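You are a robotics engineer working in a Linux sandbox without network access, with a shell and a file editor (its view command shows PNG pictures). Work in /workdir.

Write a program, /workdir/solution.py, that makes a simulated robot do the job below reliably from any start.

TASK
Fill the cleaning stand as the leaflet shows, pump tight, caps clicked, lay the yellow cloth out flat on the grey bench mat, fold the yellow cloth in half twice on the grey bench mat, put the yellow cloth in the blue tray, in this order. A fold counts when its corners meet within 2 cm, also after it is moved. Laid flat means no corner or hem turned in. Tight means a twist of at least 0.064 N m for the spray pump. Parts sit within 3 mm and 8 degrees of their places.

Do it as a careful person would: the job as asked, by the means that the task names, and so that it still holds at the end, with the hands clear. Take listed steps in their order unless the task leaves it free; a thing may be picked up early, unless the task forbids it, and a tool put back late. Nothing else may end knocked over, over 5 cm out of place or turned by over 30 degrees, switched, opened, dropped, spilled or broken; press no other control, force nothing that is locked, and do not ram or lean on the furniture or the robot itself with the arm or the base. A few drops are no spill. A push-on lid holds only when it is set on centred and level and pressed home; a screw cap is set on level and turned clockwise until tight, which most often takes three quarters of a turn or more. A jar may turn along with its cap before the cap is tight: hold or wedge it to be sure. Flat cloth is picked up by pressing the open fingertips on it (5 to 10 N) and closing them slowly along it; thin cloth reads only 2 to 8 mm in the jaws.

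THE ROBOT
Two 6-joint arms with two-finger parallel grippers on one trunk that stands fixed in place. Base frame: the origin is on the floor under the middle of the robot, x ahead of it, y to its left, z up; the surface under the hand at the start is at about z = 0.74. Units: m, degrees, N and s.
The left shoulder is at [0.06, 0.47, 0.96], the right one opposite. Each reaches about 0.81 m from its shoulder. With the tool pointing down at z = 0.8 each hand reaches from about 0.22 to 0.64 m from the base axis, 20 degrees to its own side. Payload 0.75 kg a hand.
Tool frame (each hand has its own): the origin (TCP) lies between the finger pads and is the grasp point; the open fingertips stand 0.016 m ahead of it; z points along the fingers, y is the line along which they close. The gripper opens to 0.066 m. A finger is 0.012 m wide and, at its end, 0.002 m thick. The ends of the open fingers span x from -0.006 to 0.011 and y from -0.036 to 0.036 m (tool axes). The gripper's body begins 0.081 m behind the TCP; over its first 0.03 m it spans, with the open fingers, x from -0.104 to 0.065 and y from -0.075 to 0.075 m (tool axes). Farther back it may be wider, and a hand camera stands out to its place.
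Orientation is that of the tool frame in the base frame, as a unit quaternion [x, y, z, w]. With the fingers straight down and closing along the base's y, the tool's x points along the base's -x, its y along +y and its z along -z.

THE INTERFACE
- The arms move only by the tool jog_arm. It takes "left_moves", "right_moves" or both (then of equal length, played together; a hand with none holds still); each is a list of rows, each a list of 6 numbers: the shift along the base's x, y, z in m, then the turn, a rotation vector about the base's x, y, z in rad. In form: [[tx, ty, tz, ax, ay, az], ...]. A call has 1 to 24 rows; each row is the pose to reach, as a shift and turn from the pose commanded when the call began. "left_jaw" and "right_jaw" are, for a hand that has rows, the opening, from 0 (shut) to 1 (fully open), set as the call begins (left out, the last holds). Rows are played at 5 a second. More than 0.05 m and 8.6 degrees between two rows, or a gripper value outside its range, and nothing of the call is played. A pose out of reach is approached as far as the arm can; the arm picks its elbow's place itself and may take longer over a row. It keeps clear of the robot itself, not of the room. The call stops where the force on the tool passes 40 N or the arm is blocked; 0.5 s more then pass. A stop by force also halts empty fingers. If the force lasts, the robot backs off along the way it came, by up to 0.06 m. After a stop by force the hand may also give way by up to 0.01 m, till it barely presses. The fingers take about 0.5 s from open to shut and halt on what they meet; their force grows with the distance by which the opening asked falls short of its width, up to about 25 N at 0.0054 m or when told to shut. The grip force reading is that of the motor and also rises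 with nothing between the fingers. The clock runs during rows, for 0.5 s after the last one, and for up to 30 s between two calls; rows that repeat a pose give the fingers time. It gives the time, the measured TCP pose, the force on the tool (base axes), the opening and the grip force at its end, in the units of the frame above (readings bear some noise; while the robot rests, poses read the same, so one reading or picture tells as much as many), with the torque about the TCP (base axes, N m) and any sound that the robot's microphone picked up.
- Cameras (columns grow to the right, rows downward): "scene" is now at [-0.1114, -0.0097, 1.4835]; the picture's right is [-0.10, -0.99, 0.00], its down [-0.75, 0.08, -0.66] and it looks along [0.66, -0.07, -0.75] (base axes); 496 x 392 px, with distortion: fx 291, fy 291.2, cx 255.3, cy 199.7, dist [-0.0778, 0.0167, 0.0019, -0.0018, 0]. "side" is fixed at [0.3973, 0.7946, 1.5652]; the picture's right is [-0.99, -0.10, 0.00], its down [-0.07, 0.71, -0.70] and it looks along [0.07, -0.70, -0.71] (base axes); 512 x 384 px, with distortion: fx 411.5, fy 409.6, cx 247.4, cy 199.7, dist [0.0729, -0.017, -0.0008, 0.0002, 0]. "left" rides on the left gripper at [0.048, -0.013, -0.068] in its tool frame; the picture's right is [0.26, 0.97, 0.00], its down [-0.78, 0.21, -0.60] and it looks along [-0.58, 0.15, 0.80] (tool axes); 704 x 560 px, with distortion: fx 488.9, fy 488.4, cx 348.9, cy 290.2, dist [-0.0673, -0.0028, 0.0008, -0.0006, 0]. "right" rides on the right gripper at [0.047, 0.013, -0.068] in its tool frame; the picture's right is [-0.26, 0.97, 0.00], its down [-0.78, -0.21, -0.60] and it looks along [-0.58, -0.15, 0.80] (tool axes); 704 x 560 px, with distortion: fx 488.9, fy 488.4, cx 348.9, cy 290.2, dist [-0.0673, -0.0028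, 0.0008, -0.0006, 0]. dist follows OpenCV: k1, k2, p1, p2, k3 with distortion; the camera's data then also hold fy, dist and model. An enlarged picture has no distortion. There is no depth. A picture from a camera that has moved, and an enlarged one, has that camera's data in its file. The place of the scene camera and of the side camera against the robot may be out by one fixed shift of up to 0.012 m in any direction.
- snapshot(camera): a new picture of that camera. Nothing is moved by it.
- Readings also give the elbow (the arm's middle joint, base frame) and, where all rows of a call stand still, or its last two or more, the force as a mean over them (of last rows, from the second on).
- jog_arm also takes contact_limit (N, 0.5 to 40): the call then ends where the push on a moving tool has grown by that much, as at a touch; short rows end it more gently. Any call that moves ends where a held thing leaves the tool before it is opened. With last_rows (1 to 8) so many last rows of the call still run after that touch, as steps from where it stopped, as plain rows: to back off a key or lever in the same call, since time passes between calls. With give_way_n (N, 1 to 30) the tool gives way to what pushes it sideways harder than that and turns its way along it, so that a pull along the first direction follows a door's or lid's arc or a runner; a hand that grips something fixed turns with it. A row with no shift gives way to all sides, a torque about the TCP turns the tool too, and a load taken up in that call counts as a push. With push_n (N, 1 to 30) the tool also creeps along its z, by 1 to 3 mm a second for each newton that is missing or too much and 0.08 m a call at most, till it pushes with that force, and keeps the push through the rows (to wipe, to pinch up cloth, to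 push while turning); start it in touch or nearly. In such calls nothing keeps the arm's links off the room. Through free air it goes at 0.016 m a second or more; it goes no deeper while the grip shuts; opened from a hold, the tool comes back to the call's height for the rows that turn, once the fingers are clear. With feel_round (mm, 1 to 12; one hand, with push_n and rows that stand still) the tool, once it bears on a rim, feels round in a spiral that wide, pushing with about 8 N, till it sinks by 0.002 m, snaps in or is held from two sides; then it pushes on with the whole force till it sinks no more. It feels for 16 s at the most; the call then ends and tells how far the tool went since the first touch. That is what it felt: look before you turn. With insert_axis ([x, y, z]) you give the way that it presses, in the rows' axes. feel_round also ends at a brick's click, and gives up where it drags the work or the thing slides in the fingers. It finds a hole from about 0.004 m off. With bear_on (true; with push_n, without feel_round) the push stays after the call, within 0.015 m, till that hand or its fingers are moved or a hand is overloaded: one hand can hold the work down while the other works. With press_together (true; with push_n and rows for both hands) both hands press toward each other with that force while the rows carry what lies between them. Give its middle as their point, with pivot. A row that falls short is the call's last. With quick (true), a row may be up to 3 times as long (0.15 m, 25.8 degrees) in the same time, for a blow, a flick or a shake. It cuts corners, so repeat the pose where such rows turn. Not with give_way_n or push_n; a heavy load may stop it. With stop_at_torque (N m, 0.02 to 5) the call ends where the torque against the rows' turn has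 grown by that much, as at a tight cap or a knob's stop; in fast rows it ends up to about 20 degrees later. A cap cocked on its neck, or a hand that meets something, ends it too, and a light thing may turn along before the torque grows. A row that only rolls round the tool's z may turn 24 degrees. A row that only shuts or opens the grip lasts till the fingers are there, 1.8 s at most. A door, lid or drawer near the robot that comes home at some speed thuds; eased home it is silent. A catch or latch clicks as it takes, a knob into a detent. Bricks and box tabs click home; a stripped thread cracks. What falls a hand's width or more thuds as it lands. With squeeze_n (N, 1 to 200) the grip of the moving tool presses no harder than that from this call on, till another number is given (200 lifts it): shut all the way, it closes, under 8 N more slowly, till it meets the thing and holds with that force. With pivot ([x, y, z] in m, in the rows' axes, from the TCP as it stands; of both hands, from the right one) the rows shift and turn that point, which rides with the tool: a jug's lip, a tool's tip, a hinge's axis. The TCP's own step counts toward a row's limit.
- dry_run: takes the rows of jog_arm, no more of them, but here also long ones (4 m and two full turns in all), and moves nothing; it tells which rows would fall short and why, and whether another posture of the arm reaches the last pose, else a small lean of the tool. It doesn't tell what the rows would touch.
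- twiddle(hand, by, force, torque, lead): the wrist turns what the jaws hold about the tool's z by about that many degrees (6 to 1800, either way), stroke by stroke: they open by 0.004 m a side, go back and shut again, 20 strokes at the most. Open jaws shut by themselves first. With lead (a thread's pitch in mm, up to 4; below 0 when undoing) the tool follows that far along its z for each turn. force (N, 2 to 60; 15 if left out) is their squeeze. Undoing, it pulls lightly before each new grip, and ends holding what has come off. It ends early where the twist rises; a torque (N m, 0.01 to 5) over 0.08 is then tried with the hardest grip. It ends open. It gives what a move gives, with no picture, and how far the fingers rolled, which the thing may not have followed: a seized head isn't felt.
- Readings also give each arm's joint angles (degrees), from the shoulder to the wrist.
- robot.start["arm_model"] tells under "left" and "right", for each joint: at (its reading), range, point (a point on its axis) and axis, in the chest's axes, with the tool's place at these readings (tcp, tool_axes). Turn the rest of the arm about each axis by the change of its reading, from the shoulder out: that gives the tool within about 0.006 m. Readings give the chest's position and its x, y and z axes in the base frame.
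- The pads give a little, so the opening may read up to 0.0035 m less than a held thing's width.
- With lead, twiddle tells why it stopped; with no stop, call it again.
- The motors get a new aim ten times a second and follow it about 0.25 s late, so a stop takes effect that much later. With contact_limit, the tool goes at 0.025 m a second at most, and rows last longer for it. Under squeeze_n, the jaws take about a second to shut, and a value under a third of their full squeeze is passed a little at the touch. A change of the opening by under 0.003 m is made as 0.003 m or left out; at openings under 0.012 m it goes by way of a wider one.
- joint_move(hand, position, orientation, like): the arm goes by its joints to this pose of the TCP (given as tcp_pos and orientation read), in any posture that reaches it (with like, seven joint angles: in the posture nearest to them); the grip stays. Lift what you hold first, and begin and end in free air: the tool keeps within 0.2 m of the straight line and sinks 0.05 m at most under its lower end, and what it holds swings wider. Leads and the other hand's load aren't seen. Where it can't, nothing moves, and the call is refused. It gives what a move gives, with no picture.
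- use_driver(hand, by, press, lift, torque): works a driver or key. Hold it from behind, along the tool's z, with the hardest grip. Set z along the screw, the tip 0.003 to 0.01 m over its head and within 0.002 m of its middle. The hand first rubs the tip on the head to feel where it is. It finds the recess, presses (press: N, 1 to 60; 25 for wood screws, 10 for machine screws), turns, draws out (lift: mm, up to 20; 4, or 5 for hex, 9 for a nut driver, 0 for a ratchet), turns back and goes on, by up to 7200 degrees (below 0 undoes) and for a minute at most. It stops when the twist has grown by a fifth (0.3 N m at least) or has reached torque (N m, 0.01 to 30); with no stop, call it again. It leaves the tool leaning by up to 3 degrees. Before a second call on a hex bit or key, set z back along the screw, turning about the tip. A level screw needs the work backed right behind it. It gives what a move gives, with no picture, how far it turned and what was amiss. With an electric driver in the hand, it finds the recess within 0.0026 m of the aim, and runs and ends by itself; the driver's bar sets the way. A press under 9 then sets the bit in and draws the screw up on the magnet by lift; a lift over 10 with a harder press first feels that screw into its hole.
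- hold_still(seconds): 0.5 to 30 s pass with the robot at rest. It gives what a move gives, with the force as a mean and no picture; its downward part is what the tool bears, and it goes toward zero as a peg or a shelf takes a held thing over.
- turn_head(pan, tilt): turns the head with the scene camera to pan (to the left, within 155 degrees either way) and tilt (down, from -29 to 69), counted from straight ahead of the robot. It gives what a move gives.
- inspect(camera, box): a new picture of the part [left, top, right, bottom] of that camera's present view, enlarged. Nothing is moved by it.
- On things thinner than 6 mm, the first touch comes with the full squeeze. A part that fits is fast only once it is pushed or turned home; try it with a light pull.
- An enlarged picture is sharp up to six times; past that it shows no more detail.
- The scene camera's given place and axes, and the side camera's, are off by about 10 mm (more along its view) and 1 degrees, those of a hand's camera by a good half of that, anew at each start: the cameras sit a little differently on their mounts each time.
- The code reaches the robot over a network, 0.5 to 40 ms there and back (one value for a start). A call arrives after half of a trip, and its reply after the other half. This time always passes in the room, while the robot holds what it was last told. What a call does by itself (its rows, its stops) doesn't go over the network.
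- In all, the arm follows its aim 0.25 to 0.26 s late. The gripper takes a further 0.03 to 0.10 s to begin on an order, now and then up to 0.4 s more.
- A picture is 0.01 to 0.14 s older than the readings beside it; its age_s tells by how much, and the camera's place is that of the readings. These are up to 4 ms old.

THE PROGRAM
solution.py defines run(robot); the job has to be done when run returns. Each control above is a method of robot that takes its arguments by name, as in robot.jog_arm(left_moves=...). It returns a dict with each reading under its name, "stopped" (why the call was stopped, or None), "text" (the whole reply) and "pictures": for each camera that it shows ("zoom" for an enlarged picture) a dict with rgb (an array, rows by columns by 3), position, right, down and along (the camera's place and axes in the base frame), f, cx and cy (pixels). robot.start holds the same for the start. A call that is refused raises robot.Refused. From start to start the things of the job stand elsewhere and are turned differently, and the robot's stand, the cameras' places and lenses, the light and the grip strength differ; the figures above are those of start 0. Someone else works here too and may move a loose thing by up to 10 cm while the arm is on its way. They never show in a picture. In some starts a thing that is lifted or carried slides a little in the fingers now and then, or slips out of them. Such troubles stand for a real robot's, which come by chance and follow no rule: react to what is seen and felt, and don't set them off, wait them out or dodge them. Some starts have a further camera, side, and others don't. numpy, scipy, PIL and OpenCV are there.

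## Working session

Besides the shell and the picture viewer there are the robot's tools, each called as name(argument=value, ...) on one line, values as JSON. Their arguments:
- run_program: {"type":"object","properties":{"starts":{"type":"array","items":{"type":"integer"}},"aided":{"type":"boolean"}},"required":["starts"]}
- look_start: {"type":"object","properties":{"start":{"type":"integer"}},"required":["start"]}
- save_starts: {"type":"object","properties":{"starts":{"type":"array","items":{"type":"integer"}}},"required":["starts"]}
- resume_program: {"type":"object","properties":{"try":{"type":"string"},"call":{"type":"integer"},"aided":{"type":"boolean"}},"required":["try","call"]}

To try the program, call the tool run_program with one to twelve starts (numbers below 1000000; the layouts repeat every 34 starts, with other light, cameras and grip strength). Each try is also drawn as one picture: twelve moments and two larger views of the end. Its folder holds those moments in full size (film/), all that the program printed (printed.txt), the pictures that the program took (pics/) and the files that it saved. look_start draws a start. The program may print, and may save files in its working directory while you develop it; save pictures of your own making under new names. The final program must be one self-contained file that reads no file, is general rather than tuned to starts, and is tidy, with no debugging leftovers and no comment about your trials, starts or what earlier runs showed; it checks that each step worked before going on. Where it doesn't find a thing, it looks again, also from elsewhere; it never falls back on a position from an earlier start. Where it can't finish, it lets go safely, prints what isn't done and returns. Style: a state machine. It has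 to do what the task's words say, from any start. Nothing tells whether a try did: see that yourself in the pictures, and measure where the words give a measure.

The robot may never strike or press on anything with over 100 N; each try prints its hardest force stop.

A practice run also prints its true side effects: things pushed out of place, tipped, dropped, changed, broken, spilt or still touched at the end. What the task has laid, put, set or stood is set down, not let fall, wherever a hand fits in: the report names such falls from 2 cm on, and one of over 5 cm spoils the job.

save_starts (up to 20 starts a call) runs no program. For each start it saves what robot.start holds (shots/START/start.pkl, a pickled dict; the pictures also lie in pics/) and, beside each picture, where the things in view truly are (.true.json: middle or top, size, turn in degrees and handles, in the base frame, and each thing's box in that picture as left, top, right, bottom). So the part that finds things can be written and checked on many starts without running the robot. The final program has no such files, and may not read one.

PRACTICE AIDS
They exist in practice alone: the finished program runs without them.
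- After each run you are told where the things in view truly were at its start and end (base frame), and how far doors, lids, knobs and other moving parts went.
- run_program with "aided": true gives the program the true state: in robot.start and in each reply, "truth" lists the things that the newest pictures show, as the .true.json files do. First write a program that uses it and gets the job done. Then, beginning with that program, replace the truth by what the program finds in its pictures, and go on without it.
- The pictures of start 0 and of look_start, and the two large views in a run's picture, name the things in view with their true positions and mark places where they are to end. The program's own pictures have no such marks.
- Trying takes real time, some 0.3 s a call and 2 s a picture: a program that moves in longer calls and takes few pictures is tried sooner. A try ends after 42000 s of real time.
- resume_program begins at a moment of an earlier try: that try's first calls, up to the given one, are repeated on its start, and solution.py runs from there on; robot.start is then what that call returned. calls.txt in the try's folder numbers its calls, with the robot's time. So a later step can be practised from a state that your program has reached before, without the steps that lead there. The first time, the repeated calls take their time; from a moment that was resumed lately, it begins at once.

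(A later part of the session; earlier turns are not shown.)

```bash
cd /workdir; cat parts/p90_job.py; cat dev/e7.py dev/e_probe.py dev/e_common.py dev/harness.py dev/mk.py dev/build.py dev/dv.py
```

```text
# ---------------------------------------------------------------- the state machine

STEPS = [("mount", "spray bottle"), ("mount", "spray pump"), ("tighten", "spray pump"), ("mount", "blue cap"),
         ("click", "blue cap"), ("mount", "dust brush"), ("mount", "swab tube"), ("mount", "green cap"),
         ("click", "green cap"), ("mount", "dust blower")]
CLOTH_STEPS = ["lay the cloth out flat", "fold the cloth", "fold the cloth again", "put the cloth in the tray"]
MOST_TRIES = {"survey": 3, "mount": 7, "tighten": 6, "click": 2, "spread": 24, "fold": 10, "stow": 5, "recover": 40}


def folds_shown(outline):
    """How many neat folds the cloth has by its outline, or None if it has no neat shape."""
    quad = outline.quad()
    sides, fill = sides_of(quad), outline.area / area_of(quad)
    note("  SHAPE", sides * 1e3, length(quad[:2] - quad[2:]) * 1e3, "fill %.3f area %.3f" % (fill, outline.area / 0.09),
         [round(c.quality, 1) for c in outline.corners])
    wide, deep = sides[::2], sides[1::2]
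    if fill > 0.94 and sides.min() > 0.277 and sides.max() < 0.32:
        return 0
    if fill > 0.9 and wide.min() > 0.27 and wide.max() < 0.325 and deep.min() > 0.12 and deep.max() < 0.175:
        return 1
    if fill > 0.88 and sides.min() > 0.115 and sides.max() < 0.185:
        return 2
    return None


class Job:
    """Each state does one thing, checks it and returns the next state; any trouble leads to recover."""

    def __init__(self, robot):
        self.cell = Cell(robot)
        self.bench = Bench(self.cell)
        self.fitter, self.folder = Fitter(self.bench), Folder(self.bench)
        self.tries, self.fastened = Counter(), set()
        self.name, self.transfer, self.outline = None, None, None
        self.surveyed, self.folds_made, self.cloth_done = False, 0, 0
        self.resume = self.survey

    def run(self):
        state = self.survey
        while state:
            try:
                note("STATE", state.__name__, self.name)
                state = state()
            except Trouble as trouble:
                note(f"Trouble in {state.__name__}: {trouble}.")
                state = self.recover if self.may_try("recover") else self.finish

    def may_try(self, action, name=None):
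        self.tries[action, name] += 1
        return self.tries[action, name] <= MOST_TRIES[action]

    def is_done(self, action, name):
        return name in (self.bench.mounted if action == "mount" else self.fastened)

    def survey(self):
        if not self.may_try("survey"):
            return self.finish
        for hand in HANDS:
            self.cell.anchor(hand, PARKED[hand])
        self.bench.survey()
        probe("survey")
        self.resume = self.choose
        return self.choose

    def choose(self):
        """The first step at the stand that is still to be done and may still be tried."""
        self.fastened &= self.bench.mounted
        for action, name in STEPS:
            base = MOUNTS[name][0] if action == "mount" else name
            if not self.is_done(action, name) and base in self.bench.mounted | {"stand"} and self.may_try(action, name):
                self.name = name
                return {"mount": self.fetch, "tighten": self.tighten, "click": self.click}[action]
        self.resume = self.judge_cloth
        return self.judge_cloth

    def fetch(self):
        """Pick the part up; if that hand cannot mount it so, put it where it can be taken better."""
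        fitter, bench = self.fitter, self.bench
        if self.name not in bench.things:
            self.search()
        self.transfer, direct = fitter.plan(self.name)
        between = self.transfer.place.tool * self.transfer.grip.held
        fitter.pick(self.transfer)
        if direct:
            return self.mount
        fitter.set_down(self.transfer.place.tool, between)
        return self.choose

    def search(self):
        """Look for a missing part with the hands' cameras, over another stretch of the mat each time."""
        self.fitter.park()
        stretch = (0.2, 0.45, 0.1, 0.65)[self.tries["mount", self.name] % 4]
        self.bench.refresh(self.bench.look_round(self.bench.mat_point(0.26, stretch)))
        if self.name not in self.bench.things:
            raise Trouble(f"the {self.name} is not in sight")

    def mount(self):
        fitter, name = self.fitter, self.name
        fitter.carry(self.transfer.place.tool.shifted(UP * (entry_of(name) + 0.025)))
        seat = fitter.insert()
        fitter.let_go(self.transfer.grip.opening(0.009))
        fitter.check_mount(name, seat)
        probe("mounted", name)
        if name.endswith("cap") and "snap" in self.cell.heard:
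            self.fastened.add(name)
        return self.choose

    def tighten(self):
        stopped = self.fitter.tighten(wedge=min(3 + 2.5 * self.tries["tighten", self.name], 11))
        down = self.fitter.screwed_down()
        note("  screwed", stopped, down * 1e3)
        probe("mounted", self.name)
        if down > THREAD_TRAVEL and stopped:
            self.fastened.add(self.name)
        return self.choose

    def click(self):
        fitter, name = self.fitter, self.name
        clicked = fitter.press_home(name)
        fitter.check_mount(name, seat_of(name, self.bench.things[MOUNTS[name][0]]))
        probe("mounted", name)
        if clicked:
            self.fastened.add(name)
        return self.choose

    def judge_cloth(self):
        """Look how far the cloth has got; only folds that were made from the flat count."""
        self.outline = self.folder.look(2 ** self.folds_made)
        probe("judge")
        folds = folds_shown(self.outline)
        if folds is None or folds > self.folds_made:
            self.cloth_done = self.folds_made = 0
            return self.spread if self.may_try("spread") else self.finish
        self.cloth_done = folds + 1
        if folds < 2:
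            return self.fold if self.may_try("fold") else self.finish
        self.bench.locate("tray", [self.cell.view("scene", self.bench.things["tray"].pose.p, 0.25)]) if False else None
        if np.abs(self.bench.things["tray"].pose.local(self.outline.points)[:, :2]).max() < 0.107:
            self.cloth_done = len(CLOTH_STEPS)
            return self.finish
        return self.stow if self.may_try("stow") else self.finish

    def spread(self):
        self.folder.open_up(self.outline, boldness=min(0.15 * (self.tries["spread", None] - 1), 1.0))
        return self.judge_cloth

    def fold(self):
        self.folds_made = self.cloth_done
        (self.folder.fold_first if self.folds_made == 1 else self.folder.fold_second)(self.outline)
        return self.judge_cloth

    def stow(self):
        self.folder.stow(self.outline)
        return self.judge_cloth

    def let_go_safely(self):
        self.folder.put_down()
        self.fitter.put_back()
        for hand in HANDS:
            self.fitter.withdraw(hand)

    def recover(self):
        """Empty the hands, take them out of the way, and look where things are now."""
        self.let_go_safely()
        if self.resume == self.choose:
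            self.bench.refresh()
        return self.resume

    def finish(self):
        try:
            self.let_go_safely()
        except Trouble as trouble:
            note(f"The hands are not clear: {trouble}.")
        left = [f"{action} the {name}" for action, name in STEPS if not self.is_done(action, name)]
        left += CLOTH_STEPS[self.cloth_done:]
        note("Not done: " + ", ".join(left) + "." if left else "The job is done.")


def run(robot):
    Job(robot).run()
exec(open('/workdir/dev/e_common.py').read())
exec(open('/workdir/dev/e_probe.py').read())
VARIANT['brush']=[0,0.015][S%2]
def exp(robot):
    global JOB
    JOB=Job(robot)
    if S in OVERDO:
        old=JOB.tighten
        def tighten():
            nxt=old()
            if 'spray pump' in JOB.fastened:
                global TIGHT_TWIST,TURN_BETWEEN_LOOKS
                note('OVERDO'); TIGHT_TWIST=0.9; TURN_BETWEEN_LOOKS=0; JOB.fitter.tighten(13); note('down',JOB.fitter.screwed_down()); probe('mounted','spray pump')
            return nxt
        JOB.tighten=tighten
    JOB.run()
OVERDO=(71,38)
def cloth_truth(tag):
    t=TAP.truth.get('yellow cloth')
    if not t: return
    C=np.array(t['own_corners']); D=length(C[:,None]-C[None])
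    note('  TRUE',tag,'open',t['lies_open'],'top',t['top_z'],(C*1e3).ravel().round().astype(int),'d01 12 23 30 02 13',(D[[0,1,2,3,0,1],[1,2,3,0,2,3]]*1e3).round().astype(int))
def probe(tag,name=None):
    c,b=JOB.cell,JOB.bench
    if tag=='survey':
        v=c.calibration.values; pickle.dump(v,open('cal.pkl','wb')); save(b)
        note('  found',[(n[-6:],((t.point(t.shape.height/2)-TAP.truth[n]['centre'])*1e3).round(1).tolist()) for n,t in b.things.items() if n in TAP.truth and n in PARTS],'missing',set(PARTS)-set(b.things))
    elif tag=='twist':
        T=TAP.last['left_wrist_torque']; a=c.arms['left']; lag=(a.aim-a.q)[5]/DEG
        c.view('scene',b.things['spray bottle'].point(0.06),0.07); p,bo=TAP.truth.get('spray pump'),TAP.truth.get('spray bottle')
        if p and bo: note('  TRUE twist Tz',T[2],'lag %.2f'%lag,'pump',p['yaw'],'bottle',bo['yaw'],'rel',(p['yaw']-bo['yaw']+180)%360-180,'z',p['centre'][2],bo['centre'][2],'tilt',p['tilt'],bo['tilt'])
    elif tag=='mounted':
        save(b)
        if TAP.truth: note('  TRUE',name,tru(name),tru(MOUNTS[name][0]))
    elif tag=='judge':
        save(b); cloth_truth(tag)
    elif TAP.truth:
        tips=[a.pose.p for h,a in c.arms.items() if h in JOB.folder.holding]
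        pts=np.array(tips+[np.array(p) for p in TAP.truth['yellow cloth']['own_corners']]+[at_height(p,TABLE) for p in tips])
        c.view('scene',pts,0.05); cloth_truth(tag)
import os
S=int(os.getcwd().split('start')[-1])
def rep(c,h,tag='',goal=None):
    a=c.arms[h]; m=(goal or a.pose).offset_to(a.pose)
    note(tag,'p',a.pose.p*1e3,'err',m[:3]*1e3,m[3:]/DEG,'lag',(a.aim-a.q)/DEG,'F',TAP.last.get(h+'_contact_force'),'T',TAP.last.get(h+'_wrist_torque'),'w',a.width)
def begin(robot):
    c=Cell(robot); b=Bench(c)
    for h in HANDS: c.anchor(h,PARKED[h])
    b.survey(); v=c.calibration.values
    note('cal',v[:6]/DEG,v[6:9]/MM,v[12:18]/DEG,v[18:21]/MM,v[24:27]/MM,v[27:]/DEG)
    pickle.dump(v,open('cal.pkl','wb')); save(b)
    for n,t in b.things.items():
        if n in robot.truth and n in PARTS: note('found',n,(t.point(t.shape.height/2)-robot.truth[n]['centre'])*1e3)
    note('missing',set(PARTS)-set(b.things))
    return c,b
def save(b):
    os.makedirs('state',exist_ok=True)
    pickle.dump(dict(things={n:(t.pose.p,t.pose.R) for n,t in b.things.items()},mounted=b.mounted,mat=b.mat,heap=b.heap,cal=b.cell.calibration.values),open('state/%04d.pkl'%TAP.n,'wb'))
def shape_of(n): return PARTS[n].shape if n in PARTS else FIXTURES[n][0] if n in FIXTURES else POST if n=='post' else LEAFLET
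def restore(b,f):
    d=pickle.load(open(f,'rb')); b.things={n:Thing(shape_of(n),Pose(*v)) for n,v in d['things'].items()}; b.mounted=d['mounted']; b.mat=d['mat']; b.heap=d['heap']
    if b.cell: b.cell.calibration.values[:]=d['cal']
def tru(n):
    t=TAP.truth.get(n); return t and (t['centre'],t['tilt'],t['yaw'],t['foot_top_z'])
"""Dev wrapper: logs calls and notes; used as solution.py's helper."""
import pickle,time,re,os,sys,traceback
import numpy as np
np.set_printoptions(precision=2,suppress=True,linewidth=220)
class Tap:
    def __init__(s,robot):
        s.r=robot; s.Refused=robot.Refused; s.start=robot.start; s.n=0; s.t=0; s.f=open('log.pkl','wb'); s.txt=open('notes.txt','w'); s.truth={}; s.t0=time.time(); s.npic=0; s.tag=''
        s.keep('start',{},robot.start)
    def keep(s,name,k,r):
        for t in r.get('truth',[]): s.truth[t['name']]=t
        s.t=r.get('t',s.t); s.last=r
        e={a:b for a,b in r.items() if a!='pictures'}; e['pics']={c:{a:b for a,b in p.items() if a!='rgb'} for c,p in r['pictures'].items()}; e['n']=s.n; e['args']=k
        if name!='start':
            import cv2
            for c,p in r['pictures'].items():
                os.makedirs('img',exist_ok=True); cv2.imwrite('img/%04d.png'%s.n,p['rgb'][...,::-1],[cv2.IMWRITE_PNG_COMPRESSION,1])
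        pickle.dump((name,e),s.f); s.f.flush()
        extra=[l for l in r.get('text','').split('\n') if not re.match(r"(t:|left[_ ]|right[_ ]|chest |head pan|taken|[\d.]+ times|truth)",l) and l.strip()]
        if name!='start' and (extra or r.get('stopped')): s.note('  <',name,r.get('stopped') or '','|',' / '.join(extra)[:300])
    def __getattr__(s,name):
        def f(**k):
            try: r=getattr(s.r,name)(**k)
            except s.Refused as e: s.note('  < REFUSED',name,e); raise
            s.n+=1; s.keep(name,k,r); return r
        return f
    def note(s,*w): print('[%d %.0fs]'%(s.n,s.t),*w,file=s.txt,flush=True)
    def end(s): s.note('END wall %.0f cpu %.0f'%(time.time()-s.t0,time.process_time()))
def read_log(run):
    f=open(run+'/log.pkl','rb'); L=[]
    while True:
        try: L.append(pickle.load(f))
        except Exception: return L
"""mk.py exp.py -> solution.py = parts + experiment (which defines exp(robot))"""
import sys,build
src=build.source().replace('def run(robot)','def run_job(robot)')
src+='\n\nimport sys,traceback,pickle,time\nsys.path.insert(0,"/workdir/dev")\nfrom harness import Tap\ncv2.setNumThreads(1)\n'+open(sys.argv[1]).read()+'''
def run(robot):
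    global note,TAP
    TAP=Tap(robot); note=TAP.note
    try: exp(TAP)
    except Exception: note(traceback.format_exc())
    TAP.end()
'''
open('/workdir/solution.py','w').write(src); compile(src,'solution.py','exec')
import glob,sys
def source(): return ''.join(open(f).read() for f in sorted(glob.glob('/workdir/parts/p*.py'))).rstrip()+'\n'
def load():
    import types
    m=types.ModuleType('sol'); sys.modules['sol']=m
    open('/workdir/out/sol_src.py','w').write(source())
    exec(compile(source(),'/workdir/out/sol_src.py','exec'),m.__dict__); return m
"""offline helpers: views from a run's log"""
import build,pickle,cv2,numpy as np
from harness import read_log
from mont import mont
sol=build.load(); globals().update({k:v for k,v in sol.__dict__.items() if not k.startswith('__')})
class Run:
    def __init__(s,name,cal=None):
        s.dir='/workdir/runs/'+name; s.L=read_log(s.dir); s.cal=Calibration(); s.cal.values=pickle.load(open(cal or s.dir+'/cal.pkl','rb'))
        s.q=[]; q={}; s.T=[]; T={}; s.w=[]; w={}
        for n,e in s.L:
            for h in HANDS:
                if h+'_tcp_pos' in e: q[h]=read_joints(h,e); w[h]=e[h+'_grip_width']
            for t in e.get('truth',[]): T[t['name']]=t
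            s.q.append(dict(q)); s.T.append(dict(T)); s.w.append(dict(w))
    def tool(s,n,h): return forward(h,s.q[n][h]+s.cal.offsets(h))
    def view(s,n):
        e=s.L[n][1]; cam=e['args']['camera']; p=dict(list(e['pics'].values())[0]); p['rgb']=np.ascontiguousarray(cv2.imread(s.dir+'/img/%04d.png'%n)[...,::-1])
        bs=given_pose(p) if cam=='scene' else s.q[n][cam]; return View(p,cam,bs,s.cal.camera_pose(cam,bs))
    def shots(s): return [n for n,(name,e) in enumerate(s.L) if name in('snapshot','inspect')]
def draw(im,v,pts,col=(0,0,255),closed=False,k=1):
    cv2.polylines(im,[np.rint(((v.project(np.asarray(pts))+0.5)*k-0.5)*16).astype(np.int32)],closed,col,1,cv2.LINE_AA,4)
def bgr(v,k=1,g=1):
    im=np.ascontiguousarray((255*(v.rgb[...,::-1]/255)**g).astype(np.uint8)); return im if k==1 else cv2.resize(im,None,fx=k,fy=k,interpolation=cv2.INTER_CUBIC)
def masked(R,n):
    v=R.view(n); P=[]
    for h in HANDS:
        p=arm_pieces(h,R.q[n][h]+R.cal.offsets(h),R.w[n][h]); P+=p[:6] if h==v.camera else p
    hide_pieces(v,P); return v
def dots(im,v,th,col=(0,0,255),k=1,others=()):
    for p in (v.project(th.edges(v,others)[0])+0.5)*k-0.5: cv2.circle(im,tuple(np.rint(p*16).astype(int)),10,col,-1,cv2.LINE_AA,4)

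def shape_of(n): return PARTS[n].shape if n in PARTS else FIXTURES[n][0] if n in FIXTURES else POST if n=='post' else LEAFLET
def restored(f):
    b=Bench(None); d=pickle.load(open(f,'rb')); b.things={n:Thing(shape_of(n),Pose(*v)) for n,v in d['things'].items()}; b.mounted=d['mounted']; b.mat=d['mat']; b.heap=d['heap']; return b
```

```bash
cd /workdir/dev; cat t_f.py; python3 t_f.py 013 2>&1 | cut -c1-200 | head -50
```

```text
from dv import *
import sys,re,glob
for d in sorted(glob.glob('/workdir/runs/%s_*'%sys.argv[1])):
    R=Run(d.split('/')[-1]); lines=open(d+'/notes.txt').read().split('\n')
    num=lambda l:int(l[1:].split()[0])
    for i,l in enumerate(lines):
        if 'TRUE folded' in l:
            n=num(l); f=max(j for j in range(i) if 'FOLD' in lines[j]); hands=[h for h in HANDS if "'%s'"%h in lines[f]]
            j=min(j for j in range(i,len(lines)) if 'TRUE judge' in lines[j]); far=num([x for x in lines[f:i] if 'far side' in x][0])
            C=lambda n:np.array(R.T[n]['yellow cloth']['own_corners'])
            C0,C1,C2,C3=C(num(lines[f])),C(far),C(n),C(num(lines[j]))
            moved=np.argsort(-length((C2-C0)[:,:2]))[:2]; base=[k for k in range(4) if k not in moved]
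            way=unit((C0[base].mean(0)-C0[moved].mean(0))*[1,1,0]); lat=np.cross(UP,way)
            for h in hands:
                lift,rel=(R.tool(far,h)*TIP).p,(R.tool(n,h)*TIP).p
                ms=[moved[np.argmin(length(C2[moved]-rel))]] if len(hands)==2 else moved
                for m in ms:
                    b=base[np.argmin(length(C3[base]-C3[m]))] if len(hands)==2 else base[0]
                    B=C1[b] if len(hands)==2 else C1[base].mean(0)
                    free=(B-lift)@way; flap=(C3[m]-rel)@way
                    print(d[-7:],len(hands),h[0],'w %.1f'%(R.w[n][h]*1e3),'zlift %.0f free %.0f flap %.0f K %.0f'%((lift[2]-TABLE)*1e3,free*1e3,flap*1e3,(free+flap)*1e3),'base moved %.0f %.0f'%((C2[b]-C1[b])@way*1e3,(C3[b]-C2[b])@way*1e3),'err %.0f lat %.0f'%((C3[m]-C3[b])@way*1e3,(C3[m]-C3[b])@lat*1e3), 'zrel %.0f'%((rel[2]-TABLE)*1e3))
_start1 2 l w 4.5 zlift 196 free 128 flap 27 K 155 base moved -1 0 err 16 lat -7 zrel 19
_start1 2 r w 2.7 zlift 199 free 119 flap 24 K 143 base moved 0 -1 err 11 lat 3 zrel 19
_start1 1 l w 10.6 zlift 197 free 140 flap 33 K 173 base moved 1 1 err 12 lat 9 zrel 27
_start1 1 l w 10.6 zlift 197 free 140 flap 28 K 168 base moved 1 1 err 6 lat -8 zrel 27
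start10 2 l w 3.7 zlift 188 free 131 flap 23 K 154 base moved 3 -5 err 6 lat -3 zrel 12
start10 2 r w 4.0 zlift 189 free 132 flap 31 K 163 base moved 0 -8 err 19 lat 1 zrel 12
start10 1 r w 6.7 zlift 189 free 136 flap 20 K 156 base moved 6 -5 err -1 lat -14 zrel 19
start10 1 r w 6.7 zlift 189 free 136 flap 13 K 149 base moved 6 -5 err -8 lat 8 zrel 19
start15 2 l w 3.3 zlift 188 free 121 flap 32 K 153 base moved -0 -7 err 17 lat -4 zrel 12
start15 2 r w 4.0 zlift 191 free 124 flap 43 K 167 base moved 13 0 err 4 lat -6 zrel 14
start15 1 r w 10.6 zlift 191 free 153 flap 12 K 164 base moved 6 -4 err -9 lat -1 zrel 18
start15 1 r w 10.6 zlift 191 free 153 flap -9 K 144 base moved 6 -4 err -30 lat 20 zrel 18
start16 2 l w 4.1 zlift 204 free 108 flap 28 K 135 base moved -4 3 err 16 lat -1 zrel 21
start16 2 r w 4.1 zlift 194 free 126 flap 34 K 161 base moved -5 -3 err 24 lat 16 zrel 17
start16 1 r w 10.4 zlift 194 free 141 flap 36 K 177 base moved 10 -1 err 4 lat 1 zrel 24
start16 1 r w 10.4 zlift 194 free 141 flap 26 K 168 base moved 10 -1 err -6 lat 23 zrel 24
start38 2 l w 4.8 zlift 189 free 142 flap 65 K 207 base moved 8 -2 err 48 lat -12 zrel 13
start38 2 r w 4.4 zlift 190 free 166 flap 43 K 209 base moved -2 -1 err 19 lat 3 zrel 13
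start38 1 r w 10.1 zlift 189 free 147 flap 17 K 164 base moved 3 -4 err 1 lat 16 zrel 18
start38 1 r w 10.1 zlift 189 free 147 flap 2 K 149 base moved 3 -4 err -15 lat 42 zrel 18
_start8 2 l w 4.3 zlift 188 free 154 flap 30 K 184 base moved -2 -5 err -2 lat 0 zrel 11
_start8 2 r w 4.1 zlift 192 free 135 flap 17 K 152 base moved 5 -9 err 1 lat 4 zrel 11
_start8 1 r w 9.5 zlift 196 free 129 flap 26 K 155 base moved 4 -0 err 1 lat -9 zrel 22
_start8 1 r w 9.5 zlift 196 free 129 flap 16 K 145 base moved 4 -0 err -9 lat -8 zrel 22
```

```bash
cd /workdir; for s in 1 10 15 16 25 38 71 8; do echo "== $s"; grep -E "TRUE (judge|folded|stack)" runs/013_start$s/notes.txt | cut -c1-170 | awk '{print}' | tail -8; done
```

```text
== 1
[258 369s]   TRUE judge open 1.0 top 0.753 [ 266  167  747  269 -128  752  564 -130  744  563  169  743] d01 12 23 30 02 13 [295 295 299 297 421 418]
[276 389s]   TRUE folded open 0.49 top 0.79 [ 430  153  779  421 -126  790  444 -137  744  448  159  743] d01 12 23 30 02 13 [279  53 296  41 292 290]
[283 397s]   TRUE judge open 0.51 top 0.758 [ 464  152  744  454 -135  745  443 -138  743  448  159  743] d01 12 23 30 02 13 [287  12 297  17 291 294]
[299 416s]   TRUE folded open 0.24 top 0.802 [466 -14 798 464 -34 746 453 -37 743 439  12 788] d01 12 23 30 02 13 [56 12 68 39 61 67]
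[305 424s]   TRUE judge open 0.27 top 0.776 [474 -47 751 465 -35 747 453 -37 743 457 -41 764] d01 12 23 30 02 13 [16 13 22 22 25 20]
[319 442s]   TRUE stack up open 0.13 top 0.952 [456  39 942 448  38 923 436  40 917 440  53 952] d01 12 23 30 02 13 [21 14 38 23 32 34]
[322 449s]   TRUE stack down open 0.27 top 0.796 [ 497 -352  776  497 -335  748  531 -304  747  481 -337  794] d01 12 23 30 02 13 [33 46 76 28 66 49]
[327 454s]   TRUE judge open 0.29 top 0.777 [ 502 -352  747  498 -332  747  530 -303  747  486 -352  755] d01 12 23 30 02 13 [20 43 66 18 56 25]
== 10
[402 583s]   TRUE judge open 1.0 top 0.752 [ 248 -323  749  540 -340  752  554  -47  744  260  -33  751] d01 12 23 30 02 13 [293 293 294 290 412 416]
[420 604s]   TRUE folded open 0.48 top 0.768 [ 408 -334  750  430 -338  751  446  -47  744  419  -46  754] d01 12 23 30 02 13 [ 22 292  29 288 290 292]
[425 611s]   TRUE judge open 0.49 top 0.762 [ 441 -340  751  422 -340  744  441  -46  743  447  -49  758] d01 12 23 30 02 13 [ 20 295  16 291 294 292]
[441 629s]   TRUE folded open 0.26 top 0.797 [ 440 -198  788  395 -209  772  447 -148  743  454 -151  757] d01 12 23 30 02 13 [49 85 16 58 68 84]
[446 635s]   TRUE judge open 0.27 top 0.788 [ 461 -155  758  439 -161  763  447 -153  743  455 -156  751] d01 12 23 30 02 13 [23 23 12  9 21 21]
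[459 650s]   TRUE stack up open 0.12 top 0.953 [ 438 -246  943  416 -257  949  416 -233  920  427 -238  928] d01 12 23 30 02 13 [25 38 14 20 34 30]
[462 658s]   TRUE stack down open 0.24 top 0.795 [ 519 -412  779  498 -430  795  497 -414  755  511 -415  765] d01 12 23 30 02 13 [32 43 17 16 33 36]
[467 668s]   TRUE judge open 0.27 top 0.783 [ 524 -407  759  507 -417  765  508 -415  747  519 -413  753] d01 12 23 30 02 13 [21 18 13 10 22 17]
== 15
[260 400s]   TRUE judge open 1.0 top 0.751 [ 267   57  748  268 -239  751  564 -241  743  563   57  748] d01 12 23 30 02 13 [296 296 298 296 421 418]
[278 422s]   TRUE folded open 0.46 top 0.775 [ 414   48  768  404 -229  750  454 -233  743  436   54  745] d01 12 23 30 02 13 [278  51 288  32 285 285]
[283 429s]   TRUE judge open 0.49 top 0.762 [ 446   52  745  458 -241  752  454 -235  743  429   56  743] d01 12 23 30 02 13 [293  12 292  18 287 299]
[299 449s]   TRUE folded open 0.27 top 0.792 [457 -43 745 455 -58 777 439 -75 769 440 -35 743] d01 12 23 30 02 13 [35 25 48 19 44 44]
[304 456s]   TRUE judge open 0.28 top 0.79 [458 -47 745 460 -56 750 440 -78 766 440 -40 743] d01 12 23 30 02 13 [10 34 44 19 42 27]
[318 474s]   TRUE stack up open 0.13 top 0.956 [ 445 -109  924  448 -118  923  446 -176  925  429 -110  934] d01 12 23 30 02 13 [10 58 69 19 67 23]
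[321 482s]   TRUE stack down open 0.26 top 0.799 [ 519 -304  760  523 -313  769  510 -340  773  500 -299  762] d01 12 23 30 02 13 [13 30 44 20 39 28]
[327 488s]   TRUE judge open 0.28 top 0.79 [ 526 -305  751  528 -313  754  510 -339  769  510 -297  747] d01 12 23 30 02 13 [ 9 35 47 18 42 25]
== 16
[294 477s]   TRUE judge open 0.98 top 0.752 [ 303   55  744  292 -226  752  587 -256  743  591   42  752] d01 12 23 30 02 13 [281 297 298 288 421 402]
[313 498s]   TRUE folded open 0.46 top 0.779 [ 447   51  779  441 -214  749  467 -239  743  463   58  752] d01 12 23 30 02 13 [267  37 297  32 293 273]
[319 506s]   TRUE judge open 0.51 top 0.759 [ 482   56  745  489 -226  759  464 -240  743  466   58  745] d01 12 23 30 02 13 [282  33 298  16 297 285]
[338 528s]   TRUE folded open 0.25 top 0.798 [499 -35 746 495 -70 793 463 -96 766 483 -34 745] d01 12 23 30 02 13 [59 49 68 16 74 61]
[343 539s]   TRUE judge open 0.26 top 0.782 [499 -36 745 498 -32 751 476 -42 766 482 -34 743] d01 12 23 30 02 13 [ 7 28 25 17 32 18]
[359 556s]   TRUE stack up open 0.11 top 0.964 [ 478 -105  940  478 -106  954  468 -146  964  459 -117  932] d01 12 23 30 02 13 [14 42 44 24 49 31]
[362 564s]   TRUE stack down open 0.23 top 0.807 [ 554 -298  778  556 -298  790  540 -338  807  534 -306  766] d01 12 23 30 02 13 [12 46 52 25 51 34]
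[368 570s]   TRUE judge open 0.26 top 0.784 [ 563 -290  749  563 -288  755  547 -301  768  544 -297  747] d01 12 23 30 02 13 [ 6 24 22 20 27 22]
== 25
[726 1073s]   TRUE judge open 0.54 top 0.769 [ 561 -401  749  292 -374  755  279  -92  749  270 -380  743] d01 12 23 30 02 13 [270 282 288 292 418  26]
[755 1120s]   TRUE judge open 0.55 top 0.767 [ 556 -404  748  290 -375  755  275  -94  746  266 -381  744] d01 12 23 30 02 13 [268 282 287 291 418  27]
[783 1165s]   TRUE judge open 0.53 top 0.768 [ 558 -402  749  291 -374  755  276  -94  746  269 -379  743] d01 12 23 30 02 13 [269 281 285 290 418  26]
[812 1206s]   TRUE judge open 0.53 top 0.769 [ 564 -388  749  292 -373  756  274  -94  746  274 -380  743] d01 12 23 30 02 13 [273 280 286 290 413  23]
[832 1238s]   TRUE judge open 0.32 top 0.779 [ 421 -354  763  367  -92  751  241  -93  743  350  -88  765] d01 12 23 30 02 13 [268 126 111 275 318  22]
[852 1269s]   TRUE judge open 0.25 top 0.8 [ 329 -109  779  376  -84  746  240  -87  743  362  -82  767] d01 12 23 30 02 13 [ 63 136 124  44  98  25]
[879 1317s]   TRUE judge open 0.27 top 0.797 [ 486 -231  783  456 -317  744  490 -108  751  491 -241  742] d01 12 23 30 02 13 [ 99 212 133  42 127  84]
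[896 1341s]   TRUE judge open 0.36 top 0.786 [ 403 -144  786  368 -280  743  525 -118  743  418 -232  748] d01 12 23 30 02 13 [147 226 156  97 132  69]
== 38
[308 451s]   TRUE judge open 0.98 top 0.751 [ 216   48  729  232 -239  739  525 -227  744  503   70  751] d01 12 23 30 02 13 [288 293 298 289 414 411]
[326 479s]   TRUE folded open 0.45 top 0.762 [ 372   57  755  410 -202  750  436 -224  743  407   71  744] d01 12 23 30 02 13 [262  35 296  39 288 273]
[331 486s]   TRUE judge open 0.54 top 0.761 [ 454   61  743  454 -222  752  435 -226  743  405   70  746] d01 12 23 30 02 13 [283  21 298  50 288 296]
[347 505s]   TRUE folded open 0.28 top 0.798 [471 -38 743 450 -55 784 427 -68 775 424 -24 746] d01 12 23 30 02 13 [49 28 53 49 62 56]
[352 512s]   TRUE judge open 0.29 top 0.785 [470 -42 743 454 -42 752 429 -59 764 422 -29 745] d01 12 23 30 02 13 [18 33 36 50 49 35]
[366 529s]   TRUE stack up open 0.11 top 0.965 [ 451 -112  941  445 -126  963  423 -157  951  453  -80  789] d01 12 23 30 02 13 [ 27  40 182 155  54 180]
[369 537s]   TRUE stack down open 0.25 top 0.804 [ 520 -298  773  512 -306  798  490 -344  796  491 -319  751] d01 12 23 30 02 13 [27 44 51 42 60 53]
[375 543s]   TRUE judge open 0.29 top 0.784 [ 526 -293  747  516 -289  751  500 -312  766  491 -318  747] d01 12 23 30 02 13 [11 32 22 43 37 38]
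== 71
[220 336s]   TRUE judge open 0.32 top 0.793 [ 489  -31  743  553 -105  743  608 -157  767  397 -114  743] d01 12 23 30 02 13 [ 98  79 217 124 175 156]
== 8
[321 463s]   TRUE judge open 1.0 top 0.748 [ 540   21  743  543 -277  743  249 -283  743  245   11  743] d01 12 23 30 02 13 [298 294 294 295 421 414]
[340 490s]   TRUE folded open 0.52 top 0.765 [ 447    9  744  442 -285  743  412 -282  751  391    0  754] d01 12 23 30 02 13 [294  31 283  58 293 290]
[345 497s]   TRUE judge open 0.51 top 0.759 [ 442    8  743  433 -288  743  434 -284  755  440    8  754] d01 12 23 30 02 13 [296  13 292  11 292 296]
[361 516s]   TRUE folded open 0.25 top 0.792 [ 442 -104  743  420 -166  787  441 -138  789  440 -104  752] d01 12 23 30 02 13 [79 35 50  9 57 74]
[366 527s]   TRUE judge open 0.27 top 0.774 [ 440 -104  743  448 -113  763  449 -103  754  439 -104  749] d01 12 23 30 02 13 [23 13 11  6 14 19]
[382 544s]   TRUE stack up open 0.12 top 0.961 [ 422 -179  919  440 -204  961  434 -178  931  427 -183  927] d01 12 23 30 02 13 [52 40  9 10 17 42]
[385 552s]   TRUE stack down open 0.22 top 0.803 [ 446 -351  759  464 -371  800  457 -348  774  450 -353  769] d01 12 23 30 02 13 [49 35 10 11 19 38]
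[391 559s]   TRUE judge open 0.26 top 0.778 [ 467 -347  747  475 -361  766  468 -342  757  460 -341  751] d01 12 23 30 02 13 [25 22 10 10 11 29]
```

```bash
cd /workdir; python3 dev/mont.py out/m.png 3 600 runs/013_start8/img/0340.png runs/013_start8/img/0345.png runs/013_start8/img/0361.png runs/013_start8/img/0366.png runs/013_start1/img/0276.png runs/013_start1/img/0283.png
```

```text
(no output)
```

View /workdir/out/m.png

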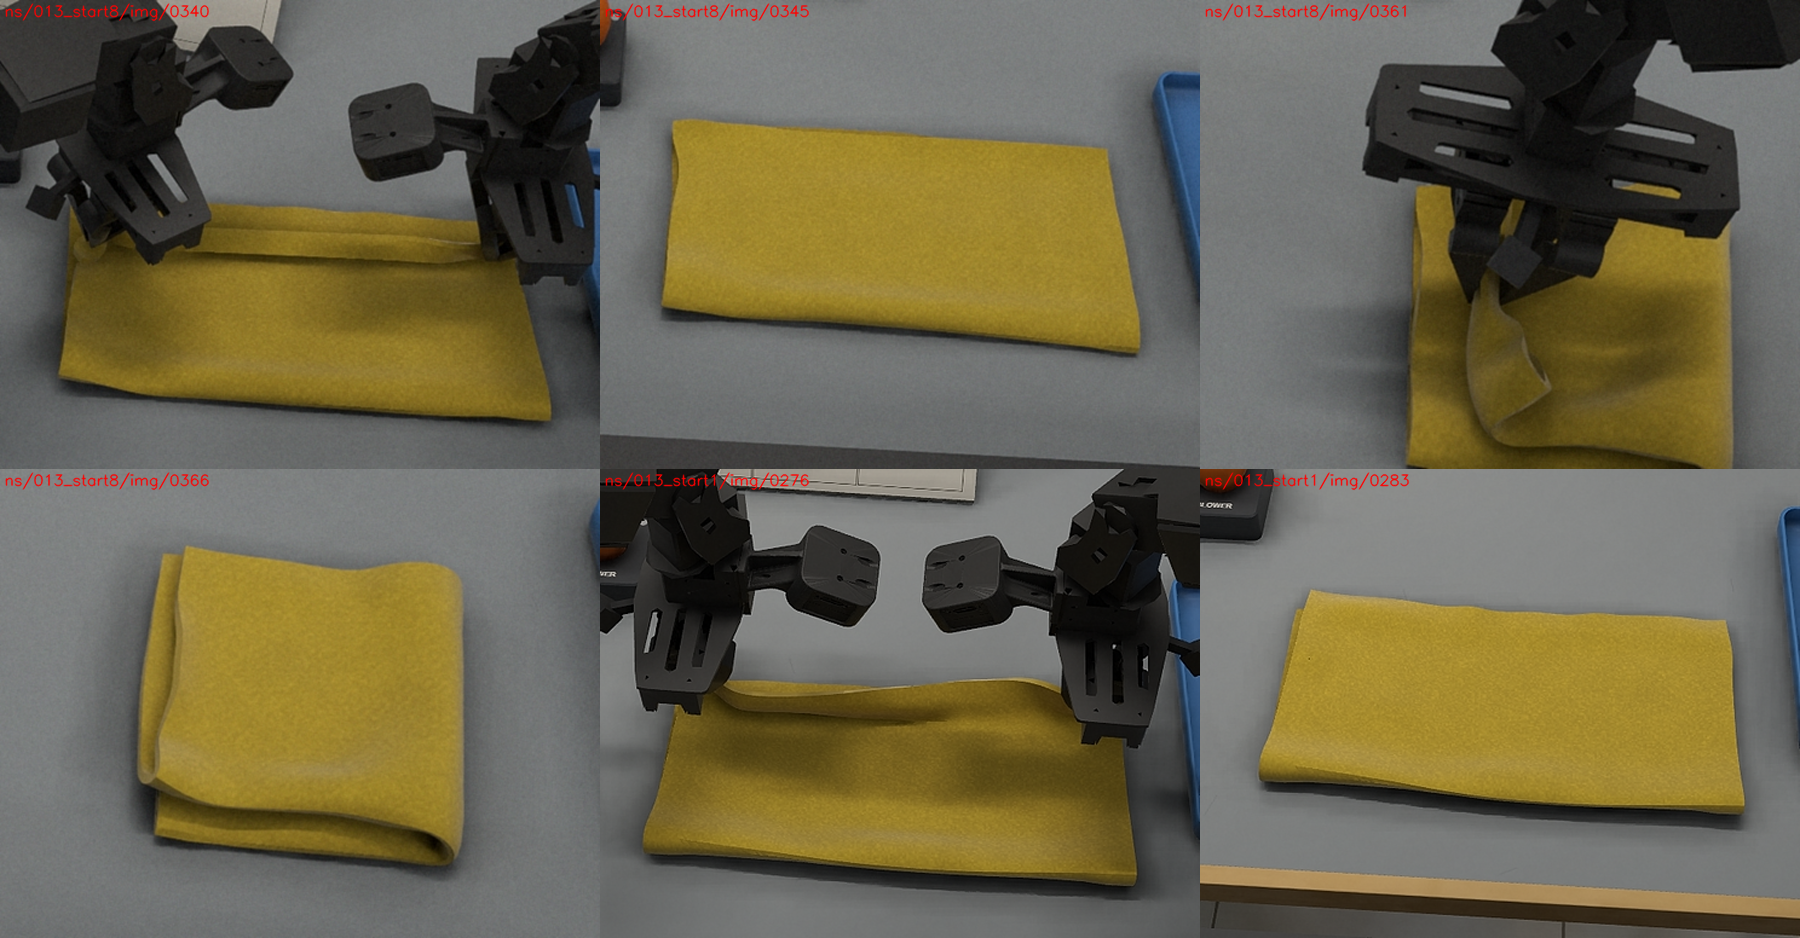

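```bash
cd /workdir/dev; cat > t_crease.py <<'EOF'
from dv import *
import sys,re,glob
def crease(R,n,way,lat,at,z):
    v=masked(R,n); o=Outline(v,z/LAYER); P=o.points[o.shown]
    out=[]
    for a in at:
        s=P[np.abs(P@lat-a)<0.006]
        out.append((s@way).min() if len(s) else np.nan)
    return np.array(out)
for d in sorted(glob.glob('/workdir/runs/%s_*'%sys.argv[1])):
    R=Run(d.split('/')[-1]); lines=open(d+'/notes.txt').read().split('\n')
    num=lambda l:int(l[1:].split()[0])
    for i,l in enumerate(lines):
        if 'TRUE folded' in l:
            n=num(l); f=max(j for j in range(i) if 'FOLD' in lines[j]); hands=[h for h in HANDS if "'%s'"%h in lines[f]]
            j=min(j for j in range(i,len(lines)) if 'TRUE judge' in lines[j]); m3=num(lines[j])
            C=lambda n:np.array(R.T[n]['yellow cloth']['own_corners'])
            C0,C2,C3=C(num(lines[f])),C(n),C(m3)
            moved=np.argsort(-length((C2-C0)[:,:2]))[:2]; base=[k for k in range(4) if k not in moved]
            way=unit((C0[base].mean(0)-C0[moved].mean(0))*[1,1,0]); lat=np.cross(UP,way)
            if len(hands)==2:
                for b in base:
                    m=moved[np.argmin(length(C3[moved]-C3[b]))]; a=C3[b]@lat-0.025*np.sign((C3[b]-C3[base].mean(0))@lat)
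                    c2,c3=crease(R,n,way,lat,[a],0.006)[0],crease(R,m3,way,lat,[a],0.006)[0]
                    d2,d3=C2[b]@way-c2,C3[b]@way-c3; e=(C3[m]-C3[b])@way
                    print(d[-7:],'F1 depth held %.0f after %.0f err %.0f | K held %.0f after %.0f'%(d2*1e3,d3*1e3,e*1e3,(e+2*d2)*1e3,(e+2*d3)*1e3))
            else:
                a=C3[base].mean(0)@lat-0.025*np.sign((C3[base].mean(0)-Outline(R.view(m3)).middle)@lat)
                c3=crease(R,m3,way,lat,[a],0.012)[0]; d3=C3[base].mean(0)@way-c3; e=(C3[moved].mean(0)-C3[base].mean(0))@way
                print(d[-7:],'    F2 after %.0f err %.0f K %.0f'%(d3*1e3,e*1e3,(e+2*d3)*1e3))
EOF
python3 t_crease.py 013
```

```text
_start1 F1 depth held 128 after 128 err 11 | K held 268 after 268
_start1 F1 depth held 128 after 128 err 16 | K held 272 after 271
_start1     F2 after 136 err 8 K 281
start10 F1 depth held 127 after 126 err 19 | K held 273 after 270
start10 F1 depth held 132 after 129 err 6 | K held 271 after 265
start10     F2 after 143 err -4 K 282
start15 F1 depth held 134 after 135 err 4 | K held 273 after 275
start15 F1 depth held 134 after 132 err 17 | K held 286 after 281
start15     F2 after 157 err -24 K 290
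start16 F1 depth held 128 after 125 err 24 | K held 280 after 273
start16 F1 depth held 118 after 126 err 16 | K held 251 after 267
start16     F2 after 148 err -2 K 295
start38 F1 depth held 134 after 135 err 19 | K held 287 after 289
start38 F1 depth held 119 after 119 err 48 | K held 287 after 285
start38     F2 after 152 err -15 K 289
_start8 F1 depth held 143 after 142 err -2 | K held 284 after 282
_start8 F1 depth held 140 after 140 err 1 | K held 282 after 280
_start8     F2 after 142 err -4 K 280
```

```bash
cd /workdir/dev; cat > t_acc.py <<'EOF'
from dv import *
import sys,re,glob
for d in sorted(glob.glob('/workdir/runs/%s_*'%sys.argv[1])):
    R=Run(d.split('/')[-1]); lines=open(d+'/notes.txt').read().split('\n')
    num=lambda l:int(l[1:].split()[0])
    for i,l in enumerate(lines):
        if 'TRUE judge' in l and float(l.split('open')[1].split()[0])>0.97:
            n=num(l); o=Outline(masked(R,n)); C=np.array(R.T[n]['yellow cloth']['own_corners']); Q=o.quad()
            k=[np.argmin(length(C-q)) for q in Q]
            print(d[-7:],n,((Q-C[k])[:,:2]*1e3).round(1).tolist(),((C[k,2]-TABLE)*1e3).round())
EOF
python3 t_acc.py 013; cat ../parts/p30_calib.py | sed -n 1,166p
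```

```text
_start1 258 [[7.8, 0.6], [8.3, -0.0], [7.7, 0.8], [9.0, -0.6]] [ 7. 12.  4.  3.]
start10 402 [[7.3, -0.4], [5.8, -0.6], [11.0, 1.4], [3.1, 0.9]] [11.  9. 12.  4.]
start15 260 [[1.6, -2.4], [4.2, -1.9], [-1.0, 1.0], [3.5, -2.5]] [ 8. 11.  3.  8.]
start16 294 [[6.4, 0.3], [7.6, -2.9], [7.3, -1.8], [14.5, -1.0]] [ 4. 12.  3. 12.]
start38 262 [[-4.4, -0.4], [2.2, -2.8], [-3.3, 1.1], [2.4, -0.6]] [ 3. 13.  4. 11.]
start38 285 [[-3.4, -1.1], [-1.8, -0.6], [-2.5, 1.1], [2.1, -1.0]] [ 0.  5.  4. 11.]
start38 308 [[-1.7, -1.6], [-3.8, 1.9], [-1.6, 2.1], [1.0, -0.1]] [-11.  -1.   4.  11.]
_start8 321 [[3.4, -0.2], [6.1, 2.4], [6.4, 4.9], [2.7, 2.0]] [3. 3. 3. 3.]
# ---------------------------------------------------------------- calibration

class Calibration:
    """The joints' zero errors and the errors of the cameras' mounts.

    They are found by bundle adjustment from features that the pictures share, together with
    the outline of each hand's own fingers.
    """

    ARM_SPREAD = np.r_[np.array([2, 0.7, 0.7, 4, 3, 3]) * DEG, [5 * MM] * 3, [0.7 * DEG] * 3]
    SPREAD = np.r_[ARM_SPREAD, ARM_SPREAD, [15 * MM] * 3, [1.2 * DEG] * 3]
    SHOT_SPREAD = np.repeat([0.25 * MM, 0.05 * DEG], 3)
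    START = {"left": 0, "right": 12, "scene": 24}

    def __init__(self):
        self.values = np.zeros(30)
        self.landmarks = np.zeros((0, 3))

    def offsets(self, hand):
        return self.values[self.START[hand]:][:6]

    def mount(self, hand, values=None):
        values = self.values if values is None else values
        return CAMERA_MOUNT[hand].nudged(values[self.START[hand] + 6:][:6])

    def camera_pose(self, camera, basis, values=None):
        """The true pose of a camera; basis is the arm's joint reading or the scene camera's given pose."""
        values = self.values if values is None else values
        own = values[self.START[camera]:][:6]
        if camera == "scene":
            return basis.nudged(own)
        return forward(camera, basis + own) * self.mount(camera, values)

    def solve(self, shots):
        """Fit everything to these views; returns how many features bear each of them out."""
        fingers = {hand: FingerOutline([view for view in shots if view.camera == hand]) for hand in HANDS}
        for hand in HANDS:
            self.fit_mount(hand, fingers[hand])
        for view in shots:
            view.pose = self.camera_pose(view.camera, view.basis)
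            if view.camera in HANDS:
                view.hidden = fingers[view.camera].hidden
        shot_of, point_of, seen, points = feature_tracks(shots)
        if len(points) < 40:
            return np.zeros(len(shots), int)
        slack = np.zeros((len(shots), 6))
        sharpness = np.array([min(view.focal[0], 700.0) for view in shots])[shot_of, None] / 0.4
        for tolerance in np.r_[np.geomspace(40, 1.2, 14), [1.2] * 4]:
            poses, slopes = self.linearise(shots, slack)
            axes = np.array([pose.R for pose in poses])[shot_of]
            local = np.einsum("nji,nj->ni", axes, points[point_of] - np.array([p.p for p in poses])[shot_of])
            local[:, 2] = np.maximum(local[:, 2], 0.05)
            miss = (local[:, :2] / local[:, 2:] - seen) * sharpness
            weight = 1 / np.sqrt(1 + (miss ** 2).sum(1, keepdims=True) / tolerance ** 2)
            lens = np.zeros((len(local), 2, 3))
            lens[:, 0, 0] = lens[:, 1, 1] = 1 / local[:, 2]
            lens[:, :, 2] = -local[:, :2] / local[:, 2:] ** 2
            lens *= (sharpness * weight)[:, :, None]
            by_pose = np.concatenate([-lens, np.cross(lens, local[:, None, :])], 2)
            step, point_step = self.schur_step(by_pose @ slopes[shot_of], lens @ axes.transpose(0, 2, 1),
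                                               miss * weight, point_of, slack, fingers)
            self.values += step[:30]
            slack += step[30:].reshape(-1, 6)
            points += point_step
        good = length(miss) < 2.5
        self.landmarks = points[np.bincount(point_of, good) >= 3]
        for view, own in zip(shots, slack):
            view.pose = self.camera_pose(view.camera, view.basis).nudged(own)
        return np.bincount(shot_of[good], minlength=len(shots))

    def linearise(self, shots, slack):
        """Each shot's pose and its slopes, in its own axes, against all unknowns."""
        poses, slopes = [], np.zeros((len(shots), 6, 30 + slack.size))
        for k, view in enumerate(shots):
            camera, basis = view.camera, view.basis
            pose = self.camera_pose(camera, basis)
            for i in self.START[camera] + np.arange(6 if camera == "scene" else 12):
                moved = pose.inverse() * self.camera_pose(camera, basis, self.values + 1e-4 * np.eye(30)[i])
                slopes[k, :, i] = np.r_[moved.p, rotvec_of(moved.R)] / 1e-4
            slopes[k, :, 30 + 6 * k:36 + 6 * k] = np.eye(6)
            poses.append(pose.nudged(slack[k]))
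        return poses, slopes

    def schur_step(self, by_unknown, by_point, miss, point_of, slack, fingers):
        count, size = point_of.max() + 1, by_unknown.shape[2]
        point_point, point_unknown, point_miss = np.zeros((count, 3, 3)), np.zeros((count, 3, size)), np.zeros((count, 3))
        np.add.at(point_point, point_of, by_point.transpose(0, 2, 1) @ by_point)
        np.add.at(point_unknown, point_of, by_point.transpose(0, 2, 1) @ by_unknown)
        np.add.at(point_miss, point_of, np.einsum("nij,ni->nj", by_point, miss))
        point_inverse = np.linalg.inv(point_point + 100 * np.eye(3))
        reduced = point_inverse @ point_unknown
        flat = by_unknown.reshape(-1, size)
        prior = np.r_[self.SPREAD, np.tile(self.SHOT_SPREAD, len(slack))] ** -2.0
        normal = flat.T @ flat - point_unknown.reshape(-1, size).T @ reduced.reshape(-1, size) + np.diag(prior)
        slope = flat.T @ miss.ravel() - reduced.reshape(-1, size).T @ point_miss.ravel()
        slope += prior * np.r_[self.values, slack.ravel()]
        for hand in HANDS:
            own = self.START[hand] + 6 + np.arange(6)
            here = fingers[hand].misses(self.mount(hand))
            rows = np.array([fingers[hand].misses(self.mount(hand, self.values + 1e-5 * np.eye(30)[i])) - here
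                             for i in own]).T / 1e-5
            normal[np.ix_(own, own)] += rows.T @ rows
            slope[own] += rows.T @ here
        step = -np.linalg.solve(normal, slope)
        return step, -np.einsum("nij,nj->ni", point_inverse, point_miss) - reduced @ step

    def fit_mount(self, hand, fingers):
        own = self.START[hand] + 6 + np.arange(6)
        fit = least_squares(lambda x: np.r_[fingers.misses(CAMERA_MOUNT[hand].nudged(x)), x / self.SPREAD[own]],
                            np.zeros(6), x_scale=self.SPREAD[own])
        self.values[own] = fit.x


def feature_tracks(views):
    """Features seen in several views: the view, the point and the ray of each sighting, and the points."""
    sift, matcher = cv2.SIFT_create(900, contrastThreshold=0.02), cv2.BFMatcher()
    found = []
    for view in views:
        free = (~view.hidden).astype(np.uint8)
        keys, descriptors = sift.detectAndCompute(view.rgb, cv2.erode(free, np.ones((13, 13), np.uint8)))
        found.append((view.undistort(np.array([k.pt for k in keys]).reshape(-1, 2) - 0.25), descriptors))
    parent = {}

    def root(node):
        while parent.setdefault(node, node) != node:
            node = parent[node]
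        return node

    for i, j in itertools.combinations(range(len(views)), 2):
        if min(len(found[i][0]), len(found[j][0])) < 20 or length(views[i].pose.p - views[j].pose.p) < 0.02:
            continue
        pairs = np.array([(a.queryIdx, a.trainIdx) for a, b in matcher.knnMatch(found[i][1], found[j][1], k=2)
                          if a.distance < 0.7 * b.distance])
        if len(pairs) < 14:
            continue
        _, agree = cv2.findEssentialMat(found[i][0][pairs[:, 0]], found[j][0][pairs[:, 1]], np.eye(3),
                                        cv2.RANSAC, 0.999, 0.0016)
        if agree is not None and agree.sum() >= 12:
            for a, b in pairs[agree[:, 0] > 0]:
                parent[root((i, a))] = root((j, b))
    tracks = {}
    for node in parent:
        tracks.setdefault(root(node), []).append(node)
    sightings, points = [], []
    for track in tracks.values():
        if len(track) < 3 or len({i for i, _ in track}) < len(track):
            continue
        rays = unit([views[i].pose.R @ np.r_[found[i][0][k], 1] for i, k in track])
        origins = np.array([views[i].pose.p for i, _ in track])
        point, firmness = nearest_to_rays(origins, rays)
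        off = length(unit(point - origins) - rays).max()
        if firmness > 0.002 and off < 0.12 and TABLE - 0.08 < point[2] < TABLE + 0.4:
            sightings += [(i, len(points), *found[i][0][k]) for i, k in track]
            points.append(point)
    table = np.array(sightings).reshape(-1, 4)
    return table[:, 0].astype(int), table[:, 1].astype(int), table[:, 2:], np.array(points)


def nearest_to_rays(origins, rays):
    """The point nearest to all rays, and how firmly their spread of directions fixes it."""
    off_ray = np.eye(3) - rays[:, :, None] * rays[:, None, :]
    total = off_ray.sum(0)
    point = np.linalg.solve(total + 1e-9 * np.eye(3), np.einsum("nij,nj->i", off_ray, origins))
    return point, np.linalg.eigvalsh(total)[0] / len(rays)
```

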